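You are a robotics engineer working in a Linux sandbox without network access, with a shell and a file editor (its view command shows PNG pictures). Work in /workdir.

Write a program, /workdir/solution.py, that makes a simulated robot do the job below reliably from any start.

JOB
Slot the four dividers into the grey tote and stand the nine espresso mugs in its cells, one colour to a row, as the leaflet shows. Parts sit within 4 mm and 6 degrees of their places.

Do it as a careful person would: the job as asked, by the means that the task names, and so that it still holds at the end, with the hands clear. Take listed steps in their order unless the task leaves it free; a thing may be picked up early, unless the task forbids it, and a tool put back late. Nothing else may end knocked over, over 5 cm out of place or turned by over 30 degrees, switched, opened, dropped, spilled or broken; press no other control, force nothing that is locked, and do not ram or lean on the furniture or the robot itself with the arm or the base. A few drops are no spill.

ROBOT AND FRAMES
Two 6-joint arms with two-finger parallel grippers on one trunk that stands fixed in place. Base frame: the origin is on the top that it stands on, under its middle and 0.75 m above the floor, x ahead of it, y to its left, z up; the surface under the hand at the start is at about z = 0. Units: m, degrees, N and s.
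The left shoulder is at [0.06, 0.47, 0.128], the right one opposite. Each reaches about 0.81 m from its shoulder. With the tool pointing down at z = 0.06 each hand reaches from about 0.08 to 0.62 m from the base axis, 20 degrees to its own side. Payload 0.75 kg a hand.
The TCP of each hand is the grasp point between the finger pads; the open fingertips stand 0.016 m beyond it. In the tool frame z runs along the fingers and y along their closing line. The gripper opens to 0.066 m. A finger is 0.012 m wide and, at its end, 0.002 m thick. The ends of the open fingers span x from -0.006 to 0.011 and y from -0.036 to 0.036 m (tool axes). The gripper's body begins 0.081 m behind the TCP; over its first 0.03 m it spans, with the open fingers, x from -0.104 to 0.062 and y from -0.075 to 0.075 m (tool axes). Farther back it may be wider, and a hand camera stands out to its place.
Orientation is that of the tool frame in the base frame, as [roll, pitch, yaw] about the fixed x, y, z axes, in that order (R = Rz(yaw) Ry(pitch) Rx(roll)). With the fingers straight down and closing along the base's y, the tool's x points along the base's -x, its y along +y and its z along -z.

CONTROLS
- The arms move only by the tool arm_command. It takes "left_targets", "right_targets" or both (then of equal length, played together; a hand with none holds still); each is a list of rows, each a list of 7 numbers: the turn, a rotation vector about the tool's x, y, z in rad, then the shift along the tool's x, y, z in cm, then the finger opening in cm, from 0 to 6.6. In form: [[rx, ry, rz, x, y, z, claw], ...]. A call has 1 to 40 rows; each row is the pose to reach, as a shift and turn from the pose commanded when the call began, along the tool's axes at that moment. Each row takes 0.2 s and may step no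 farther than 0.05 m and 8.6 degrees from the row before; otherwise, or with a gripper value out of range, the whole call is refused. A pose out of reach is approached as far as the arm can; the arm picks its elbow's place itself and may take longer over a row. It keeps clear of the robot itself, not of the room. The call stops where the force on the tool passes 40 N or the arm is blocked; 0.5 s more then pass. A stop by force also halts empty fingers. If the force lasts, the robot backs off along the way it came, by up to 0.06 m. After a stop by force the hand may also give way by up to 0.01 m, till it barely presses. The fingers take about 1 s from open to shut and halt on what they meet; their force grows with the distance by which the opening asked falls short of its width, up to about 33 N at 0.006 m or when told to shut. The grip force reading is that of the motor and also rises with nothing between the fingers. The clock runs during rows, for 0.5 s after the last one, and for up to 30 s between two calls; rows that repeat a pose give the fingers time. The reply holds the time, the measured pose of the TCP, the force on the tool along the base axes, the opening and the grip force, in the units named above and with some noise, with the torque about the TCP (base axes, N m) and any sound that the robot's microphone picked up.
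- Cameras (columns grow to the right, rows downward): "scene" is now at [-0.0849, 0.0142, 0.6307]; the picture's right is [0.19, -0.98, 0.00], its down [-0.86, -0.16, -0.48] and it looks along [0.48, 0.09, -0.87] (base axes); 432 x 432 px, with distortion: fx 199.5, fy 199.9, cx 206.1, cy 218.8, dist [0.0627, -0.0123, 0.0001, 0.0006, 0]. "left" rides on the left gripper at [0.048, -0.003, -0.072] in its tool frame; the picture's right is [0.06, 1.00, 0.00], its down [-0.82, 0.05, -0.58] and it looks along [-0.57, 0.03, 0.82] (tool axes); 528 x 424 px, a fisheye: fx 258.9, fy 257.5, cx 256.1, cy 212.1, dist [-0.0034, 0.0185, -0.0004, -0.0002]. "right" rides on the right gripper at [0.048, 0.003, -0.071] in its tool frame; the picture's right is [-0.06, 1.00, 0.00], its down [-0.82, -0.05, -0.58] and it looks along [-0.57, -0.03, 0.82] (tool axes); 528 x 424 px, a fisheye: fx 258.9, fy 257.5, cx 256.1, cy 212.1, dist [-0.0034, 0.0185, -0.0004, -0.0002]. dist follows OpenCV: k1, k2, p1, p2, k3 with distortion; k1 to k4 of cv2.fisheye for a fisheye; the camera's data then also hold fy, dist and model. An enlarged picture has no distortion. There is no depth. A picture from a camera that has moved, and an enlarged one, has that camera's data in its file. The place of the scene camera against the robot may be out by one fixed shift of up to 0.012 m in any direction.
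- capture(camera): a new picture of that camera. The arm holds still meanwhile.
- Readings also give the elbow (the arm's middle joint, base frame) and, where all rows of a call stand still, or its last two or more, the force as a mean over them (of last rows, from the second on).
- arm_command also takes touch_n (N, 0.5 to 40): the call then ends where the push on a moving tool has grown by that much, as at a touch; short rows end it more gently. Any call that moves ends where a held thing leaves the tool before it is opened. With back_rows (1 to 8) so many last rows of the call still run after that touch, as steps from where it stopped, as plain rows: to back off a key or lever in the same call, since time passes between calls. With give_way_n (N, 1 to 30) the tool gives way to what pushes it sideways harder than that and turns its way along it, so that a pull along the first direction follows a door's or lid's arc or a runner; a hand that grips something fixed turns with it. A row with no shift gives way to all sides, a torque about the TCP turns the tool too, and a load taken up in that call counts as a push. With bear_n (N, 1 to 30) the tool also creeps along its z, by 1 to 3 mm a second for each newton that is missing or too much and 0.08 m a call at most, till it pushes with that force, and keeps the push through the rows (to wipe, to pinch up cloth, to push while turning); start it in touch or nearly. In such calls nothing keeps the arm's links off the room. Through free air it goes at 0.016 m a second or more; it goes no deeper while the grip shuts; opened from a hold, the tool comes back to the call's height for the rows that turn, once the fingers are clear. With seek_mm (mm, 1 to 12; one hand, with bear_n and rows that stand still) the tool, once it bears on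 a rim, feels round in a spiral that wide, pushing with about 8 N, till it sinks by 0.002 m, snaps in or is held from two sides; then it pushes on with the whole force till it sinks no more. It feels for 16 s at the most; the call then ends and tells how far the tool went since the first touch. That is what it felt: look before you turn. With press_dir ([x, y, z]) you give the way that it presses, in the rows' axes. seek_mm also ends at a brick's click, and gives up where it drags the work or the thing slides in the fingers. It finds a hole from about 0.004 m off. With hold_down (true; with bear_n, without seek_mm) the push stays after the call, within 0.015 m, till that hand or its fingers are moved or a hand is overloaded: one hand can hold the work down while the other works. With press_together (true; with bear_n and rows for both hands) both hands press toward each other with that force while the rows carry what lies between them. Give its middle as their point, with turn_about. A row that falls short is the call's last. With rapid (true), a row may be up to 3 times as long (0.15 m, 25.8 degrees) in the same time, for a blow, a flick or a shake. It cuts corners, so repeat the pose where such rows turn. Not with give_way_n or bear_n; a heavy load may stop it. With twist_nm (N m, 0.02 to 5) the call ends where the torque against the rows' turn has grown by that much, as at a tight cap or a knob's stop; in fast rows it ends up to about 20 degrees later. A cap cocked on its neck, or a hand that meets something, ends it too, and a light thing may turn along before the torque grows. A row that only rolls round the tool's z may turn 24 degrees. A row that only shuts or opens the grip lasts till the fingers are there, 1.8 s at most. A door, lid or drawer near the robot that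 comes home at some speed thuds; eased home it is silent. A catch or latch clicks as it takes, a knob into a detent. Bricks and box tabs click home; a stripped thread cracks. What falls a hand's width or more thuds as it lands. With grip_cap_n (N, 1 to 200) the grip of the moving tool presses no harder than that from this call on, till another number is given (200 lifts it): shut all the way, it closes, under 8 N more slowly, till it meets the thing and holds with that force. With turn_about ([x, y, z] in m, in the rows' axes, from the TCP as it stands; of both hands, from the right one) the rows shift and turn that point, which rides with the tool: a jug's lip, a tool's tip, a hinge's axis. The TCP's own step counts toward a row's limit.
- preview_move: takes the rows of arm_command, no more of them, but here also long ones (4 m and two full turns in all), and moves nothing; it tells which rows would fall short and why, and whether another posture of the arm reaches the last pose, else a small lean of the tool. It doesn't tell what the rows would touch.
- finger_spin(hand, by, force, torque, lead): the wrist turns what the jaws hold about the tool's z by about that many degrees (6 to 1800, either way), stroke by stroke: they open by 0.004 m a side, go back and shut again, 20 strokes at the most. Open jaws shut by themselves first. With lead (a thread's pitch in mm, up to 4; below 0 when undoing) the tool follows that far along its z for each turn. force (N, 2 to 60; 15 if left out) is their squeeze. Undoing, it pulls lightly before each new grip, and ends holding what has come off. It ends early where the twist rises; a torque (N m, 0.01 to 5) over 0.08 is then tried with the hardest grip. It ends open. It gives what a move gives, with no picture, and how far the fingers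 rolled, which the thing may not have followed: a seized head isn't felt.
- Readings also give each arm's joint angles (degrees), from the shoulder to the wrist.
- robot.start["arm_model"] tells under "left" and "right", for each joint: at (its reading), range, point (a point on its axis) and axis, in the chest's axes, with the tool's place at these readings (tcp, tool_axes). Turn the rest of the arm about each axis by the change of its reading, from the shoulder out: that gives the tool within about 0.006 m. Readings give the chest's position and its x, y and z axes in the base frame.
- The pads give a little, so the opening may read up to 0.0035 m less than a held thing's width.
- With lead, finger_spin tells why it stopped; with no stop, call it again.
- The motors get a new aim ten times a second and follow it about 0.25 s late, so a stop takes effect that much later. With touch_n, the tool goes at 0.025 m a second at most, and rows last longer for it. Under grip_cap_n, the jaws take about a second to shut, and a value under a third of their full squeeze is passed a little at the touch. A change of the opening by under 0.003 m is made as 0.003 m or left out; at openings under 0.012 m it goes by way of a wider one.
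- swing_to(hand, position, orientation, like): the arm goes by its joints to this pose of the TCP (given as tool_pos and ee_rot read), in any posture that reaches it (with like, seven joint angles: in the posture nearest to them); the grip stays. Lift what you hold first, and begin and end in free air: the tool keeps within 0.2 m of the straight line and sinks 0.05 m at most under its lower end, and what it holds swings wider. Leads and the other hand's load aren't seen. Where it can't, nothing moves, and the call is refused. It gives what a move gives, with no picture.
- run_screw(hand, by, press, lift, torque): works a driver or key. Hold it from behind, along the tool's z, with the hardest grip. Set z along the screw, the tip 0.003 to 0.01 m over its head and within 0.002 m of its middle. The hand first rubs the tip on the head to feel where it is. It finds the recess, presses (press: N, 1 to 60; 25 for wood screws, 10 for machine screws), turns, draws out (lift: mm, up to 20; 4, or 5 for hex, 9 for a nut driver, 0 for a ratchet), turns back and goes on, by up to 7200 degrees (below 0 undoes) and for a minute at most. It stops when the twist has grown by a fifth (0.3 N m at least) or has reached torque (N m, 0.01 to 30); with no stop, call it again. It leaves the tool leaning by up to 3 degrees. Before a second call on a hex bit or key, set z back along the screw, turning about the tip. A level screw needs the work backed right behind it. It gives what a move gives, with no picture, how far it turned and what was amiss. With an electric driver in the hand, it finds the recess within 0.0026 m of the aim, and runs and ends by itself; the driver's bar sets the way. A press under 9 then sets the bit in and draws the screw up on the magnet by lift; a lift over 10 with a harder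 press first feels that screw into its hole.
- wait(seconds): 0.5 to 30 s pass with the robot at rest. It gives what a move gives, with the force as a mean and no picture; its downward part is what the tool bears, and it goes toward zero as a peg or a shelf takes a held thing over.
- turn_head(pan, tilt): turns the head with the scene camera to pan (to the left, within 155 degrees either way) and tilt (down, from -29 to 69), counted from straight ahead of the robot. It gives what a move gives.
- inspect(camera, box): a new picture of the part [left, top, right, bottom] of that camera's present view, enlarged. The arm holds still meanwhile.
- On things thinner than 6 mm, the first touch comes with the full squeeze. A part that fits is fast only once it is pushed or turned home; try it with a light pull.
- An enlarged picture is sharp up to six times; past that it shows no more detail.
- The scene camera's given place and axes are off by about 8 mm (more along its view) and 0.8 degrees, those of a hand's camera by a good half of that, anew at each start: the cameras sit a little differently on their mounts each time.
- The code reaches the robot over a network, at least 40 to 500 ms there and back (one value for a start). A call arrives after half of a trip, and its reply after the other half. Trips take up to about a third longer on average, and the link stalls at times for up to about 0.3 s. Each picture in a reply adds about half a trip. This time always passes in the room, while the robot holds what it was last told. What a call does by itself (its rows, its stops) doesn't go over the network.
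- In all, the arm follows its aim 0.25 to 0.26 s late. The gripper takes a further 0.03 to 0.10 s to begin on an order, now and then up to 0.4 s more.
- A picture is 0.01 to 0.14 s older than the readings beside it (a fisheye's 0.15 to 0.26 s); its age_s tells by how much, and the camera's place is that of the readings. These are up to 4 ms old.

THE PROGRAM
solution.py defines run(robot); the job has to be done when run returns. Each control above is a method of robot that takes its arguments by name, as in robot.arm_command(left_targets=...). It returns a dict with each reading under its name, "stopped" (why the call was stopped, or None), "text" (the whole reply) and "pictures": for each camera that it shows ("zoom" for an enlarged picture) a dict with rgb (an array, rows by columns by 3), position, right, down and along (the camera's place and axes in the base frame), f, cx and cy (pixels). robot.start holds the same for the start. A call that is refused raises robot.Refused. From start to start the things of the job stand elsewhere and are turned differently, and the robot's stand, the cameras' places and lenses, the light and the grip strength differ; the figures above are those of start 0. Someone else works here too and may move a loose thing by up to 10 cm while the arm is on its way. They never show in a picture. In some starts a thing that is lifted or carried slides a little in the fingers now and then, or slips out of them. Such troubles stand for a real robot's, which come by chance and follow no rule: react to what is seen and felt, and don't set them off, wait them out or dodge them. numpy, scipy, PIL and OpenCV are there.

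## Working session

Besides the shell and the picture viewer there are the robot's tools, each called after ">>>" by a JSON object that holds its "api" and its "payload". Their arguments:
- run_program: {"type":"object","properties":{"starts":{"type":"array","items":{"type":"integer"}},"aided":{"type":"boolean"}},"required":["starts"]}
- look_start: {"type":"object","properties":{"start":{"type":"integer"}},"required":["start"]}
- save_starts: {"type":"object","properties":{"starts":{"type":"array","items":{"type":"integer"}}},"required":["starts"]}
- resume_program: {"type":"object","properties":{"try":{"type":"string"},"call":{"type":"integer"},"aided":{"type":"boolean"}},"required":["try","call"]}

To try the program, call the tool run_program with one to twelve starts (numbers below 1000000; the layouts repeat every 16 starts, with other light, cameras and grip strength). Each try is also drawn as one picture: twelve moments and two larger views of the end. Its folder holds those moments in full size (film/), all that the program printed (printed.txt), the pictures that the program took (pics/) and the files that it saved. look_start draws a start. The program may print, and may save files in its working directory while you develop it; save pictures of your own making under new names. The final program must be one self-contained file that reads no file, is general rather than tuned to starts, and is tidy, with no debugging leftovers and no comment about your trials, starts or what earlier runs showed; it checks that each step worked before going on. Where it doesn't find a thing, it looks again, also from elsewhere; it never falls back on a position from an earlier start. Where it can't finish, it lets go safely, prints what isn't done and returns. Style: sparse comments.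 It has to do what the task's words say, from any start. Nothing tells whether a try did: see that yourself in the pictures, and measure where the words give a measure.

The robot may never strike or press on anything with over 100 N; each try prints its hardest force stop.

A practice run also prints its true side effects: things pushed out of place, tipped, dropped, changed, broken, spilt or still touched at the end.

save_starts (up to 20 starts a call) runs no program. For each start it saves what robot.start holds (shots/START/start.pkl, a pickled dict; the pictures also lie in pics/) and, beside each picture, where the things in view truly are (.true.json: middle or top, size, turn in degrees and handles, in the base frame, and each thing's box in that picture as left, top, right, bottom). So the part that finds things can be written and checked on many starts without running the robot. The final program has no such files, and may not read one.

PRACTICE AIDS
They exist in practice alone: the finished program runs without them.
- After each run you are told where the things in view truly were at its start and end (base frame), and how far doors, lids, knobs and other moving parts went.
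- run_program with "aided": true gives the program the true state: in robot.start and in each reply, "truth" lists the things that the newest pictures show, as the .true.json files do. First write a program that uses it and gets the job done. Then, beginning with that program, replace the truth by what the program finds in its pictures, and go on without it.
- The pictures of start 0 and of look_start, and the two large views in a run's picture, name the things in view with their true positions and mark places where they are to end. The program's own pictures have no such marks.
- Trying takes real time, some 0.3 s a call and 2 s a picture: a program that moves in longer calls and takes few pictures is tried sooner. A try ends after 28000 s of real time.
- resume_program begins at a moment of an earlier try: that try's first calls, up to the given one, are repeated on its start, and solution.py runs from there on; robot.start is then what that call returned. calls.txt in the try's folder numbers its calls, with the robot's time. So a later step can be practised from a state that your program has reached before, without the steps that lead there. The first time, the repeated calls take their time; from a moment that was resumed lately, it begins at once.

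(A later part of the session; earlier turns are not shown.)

View /tmp/ends036.png

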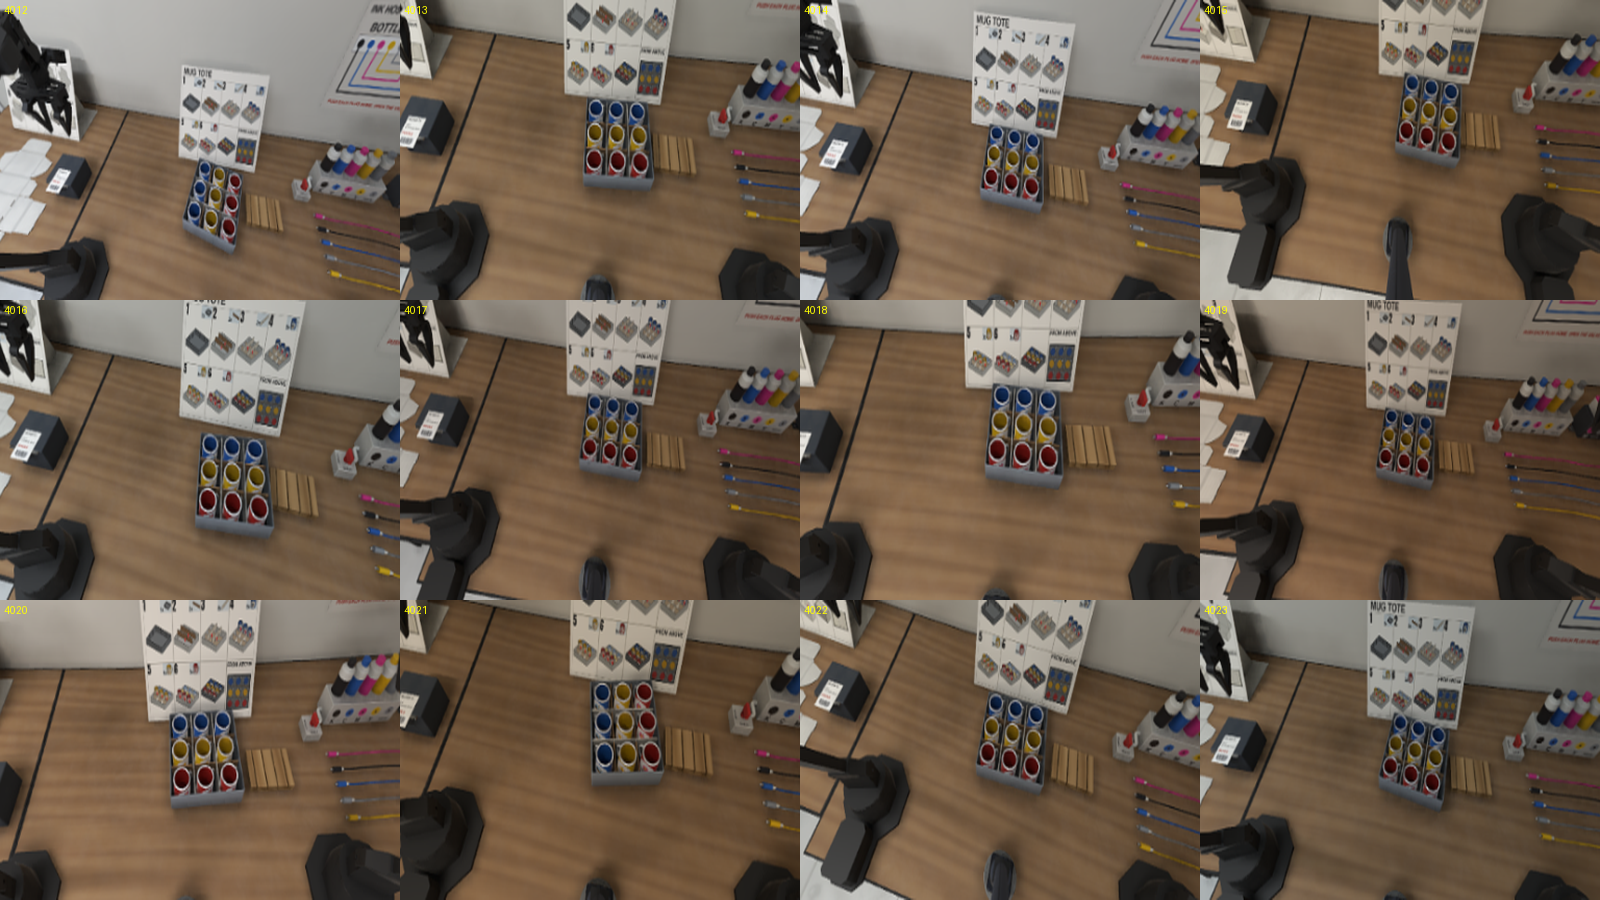

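View /workdir/runs/036_start4018/film.png

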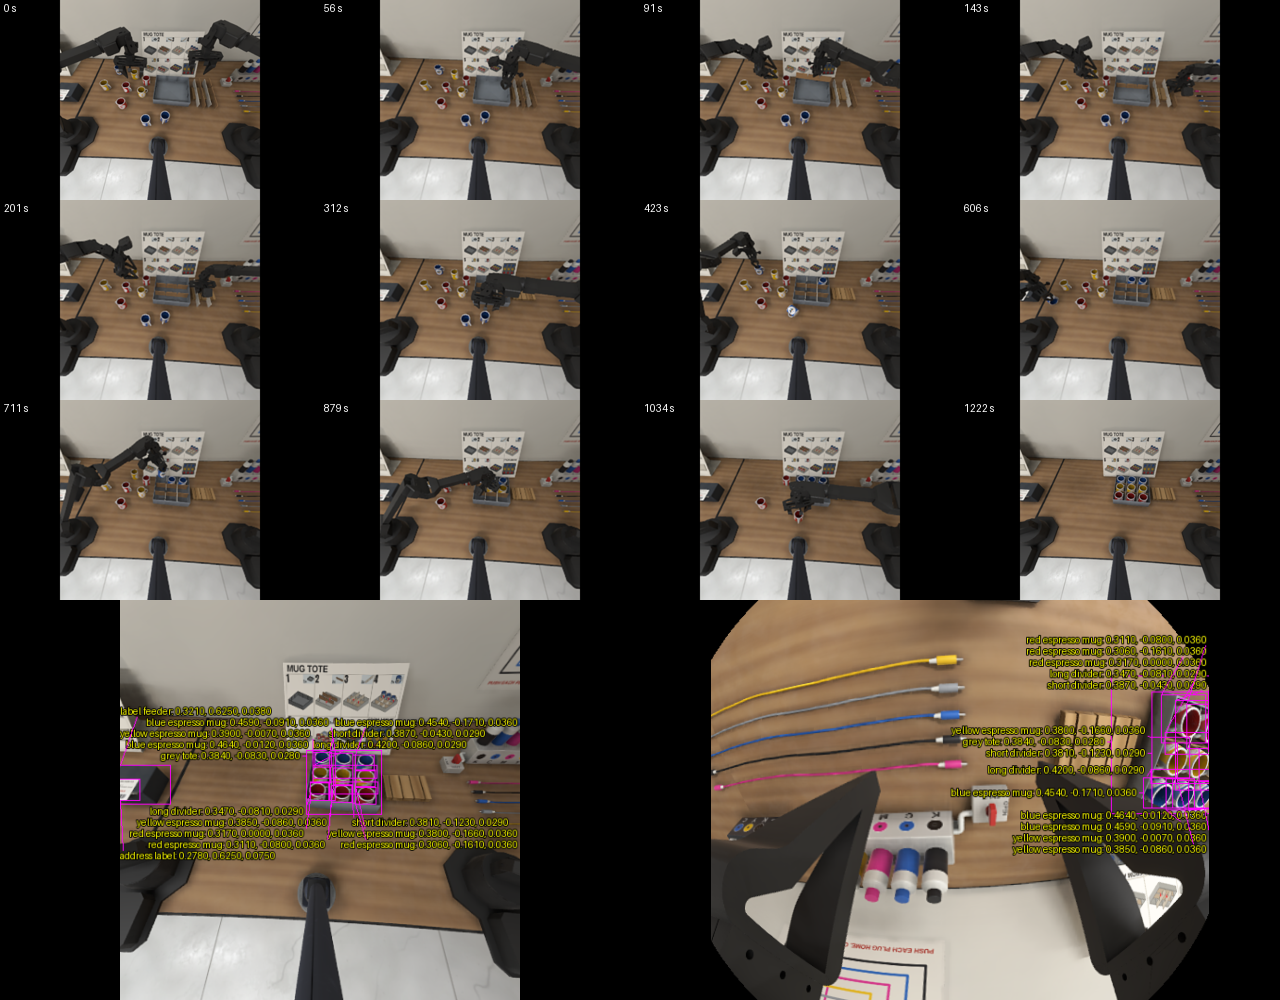

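View /workdir/runs/036_start4015/film.png

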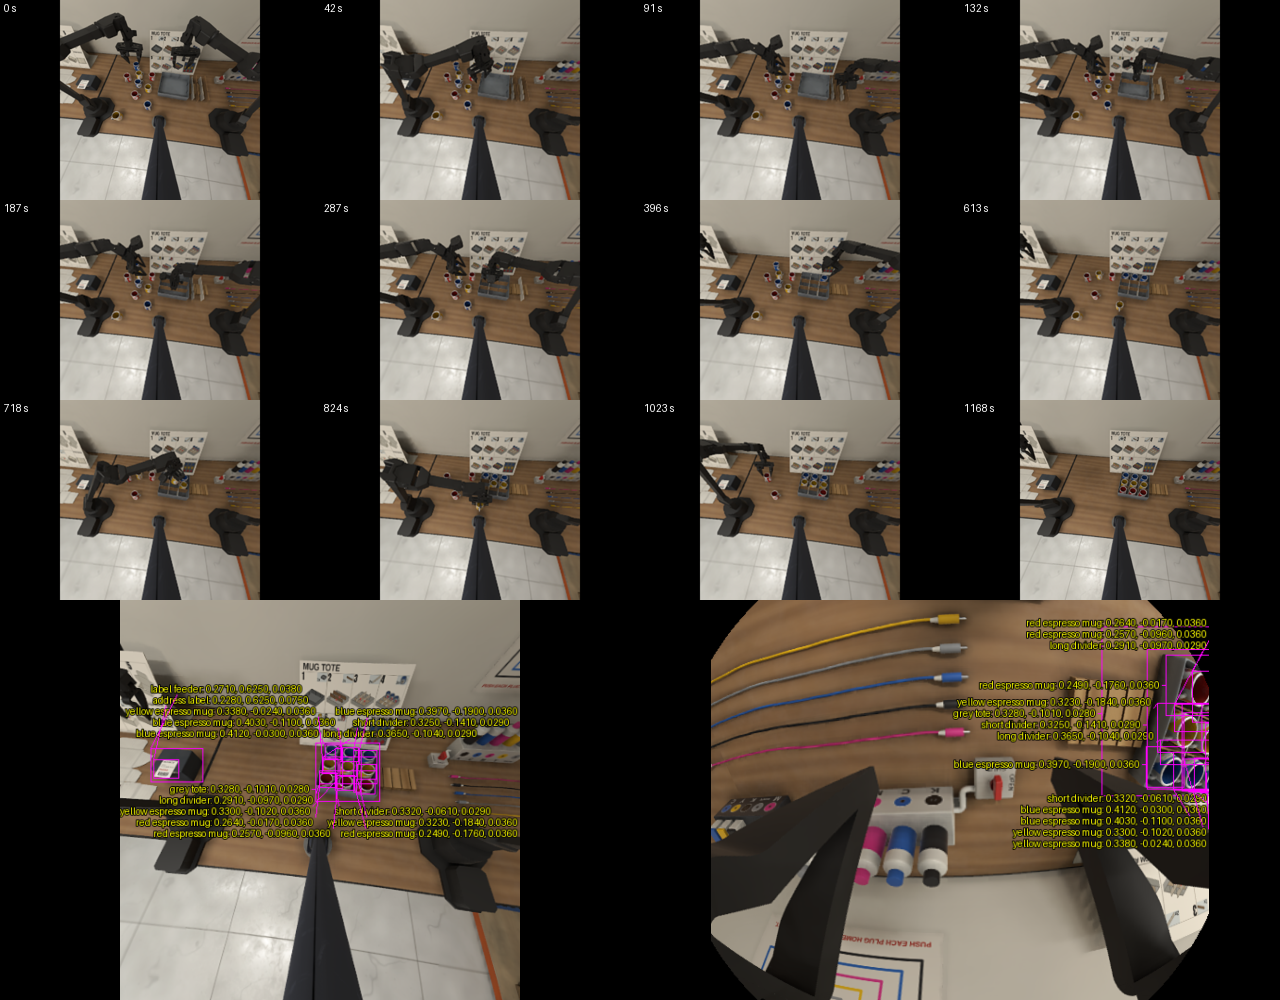

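```bash
cd /workdir; python3 - <<'E'
from PIL import Image
import glob
a=Image.open(glob.glob('runs/036_start4018/film/06_*')[0]).convert('RGB').crop((220,120,420,270)).resize((800,600),Image.LANCZOS)
b=Image.open(glob.glob('runs/036_start4019/film/09_*')[0]).convert('RGB').crop((180,110,380,260)).resize((800,600),Image.LANCZOS)
S=Image.new('RGB',(1600,600));S.paste(a,(0,0));S.paste(b,(800,0));S.save('/tmp/slips036.png')
E
cmp solution.py runs/036_start4019/solution.py && echo "final = tested"
```

```text
final = tested
```

View /tmp/slips036.png

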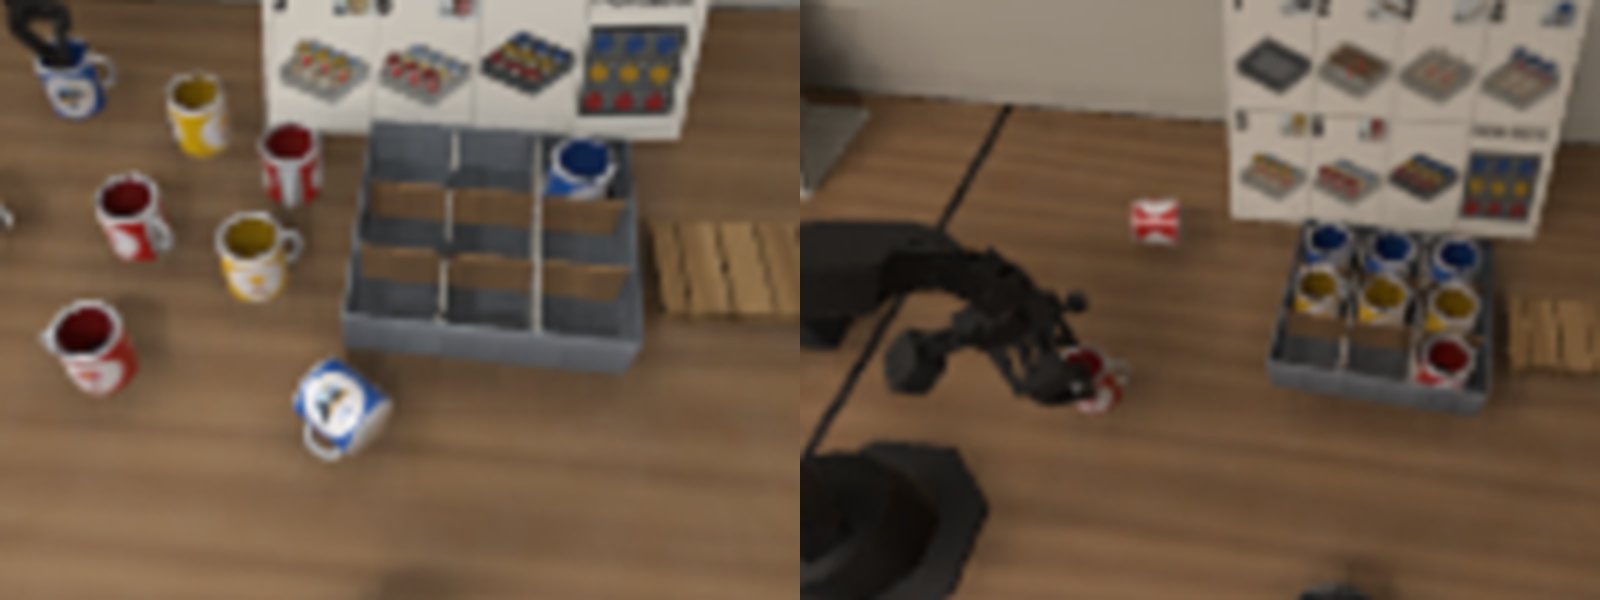

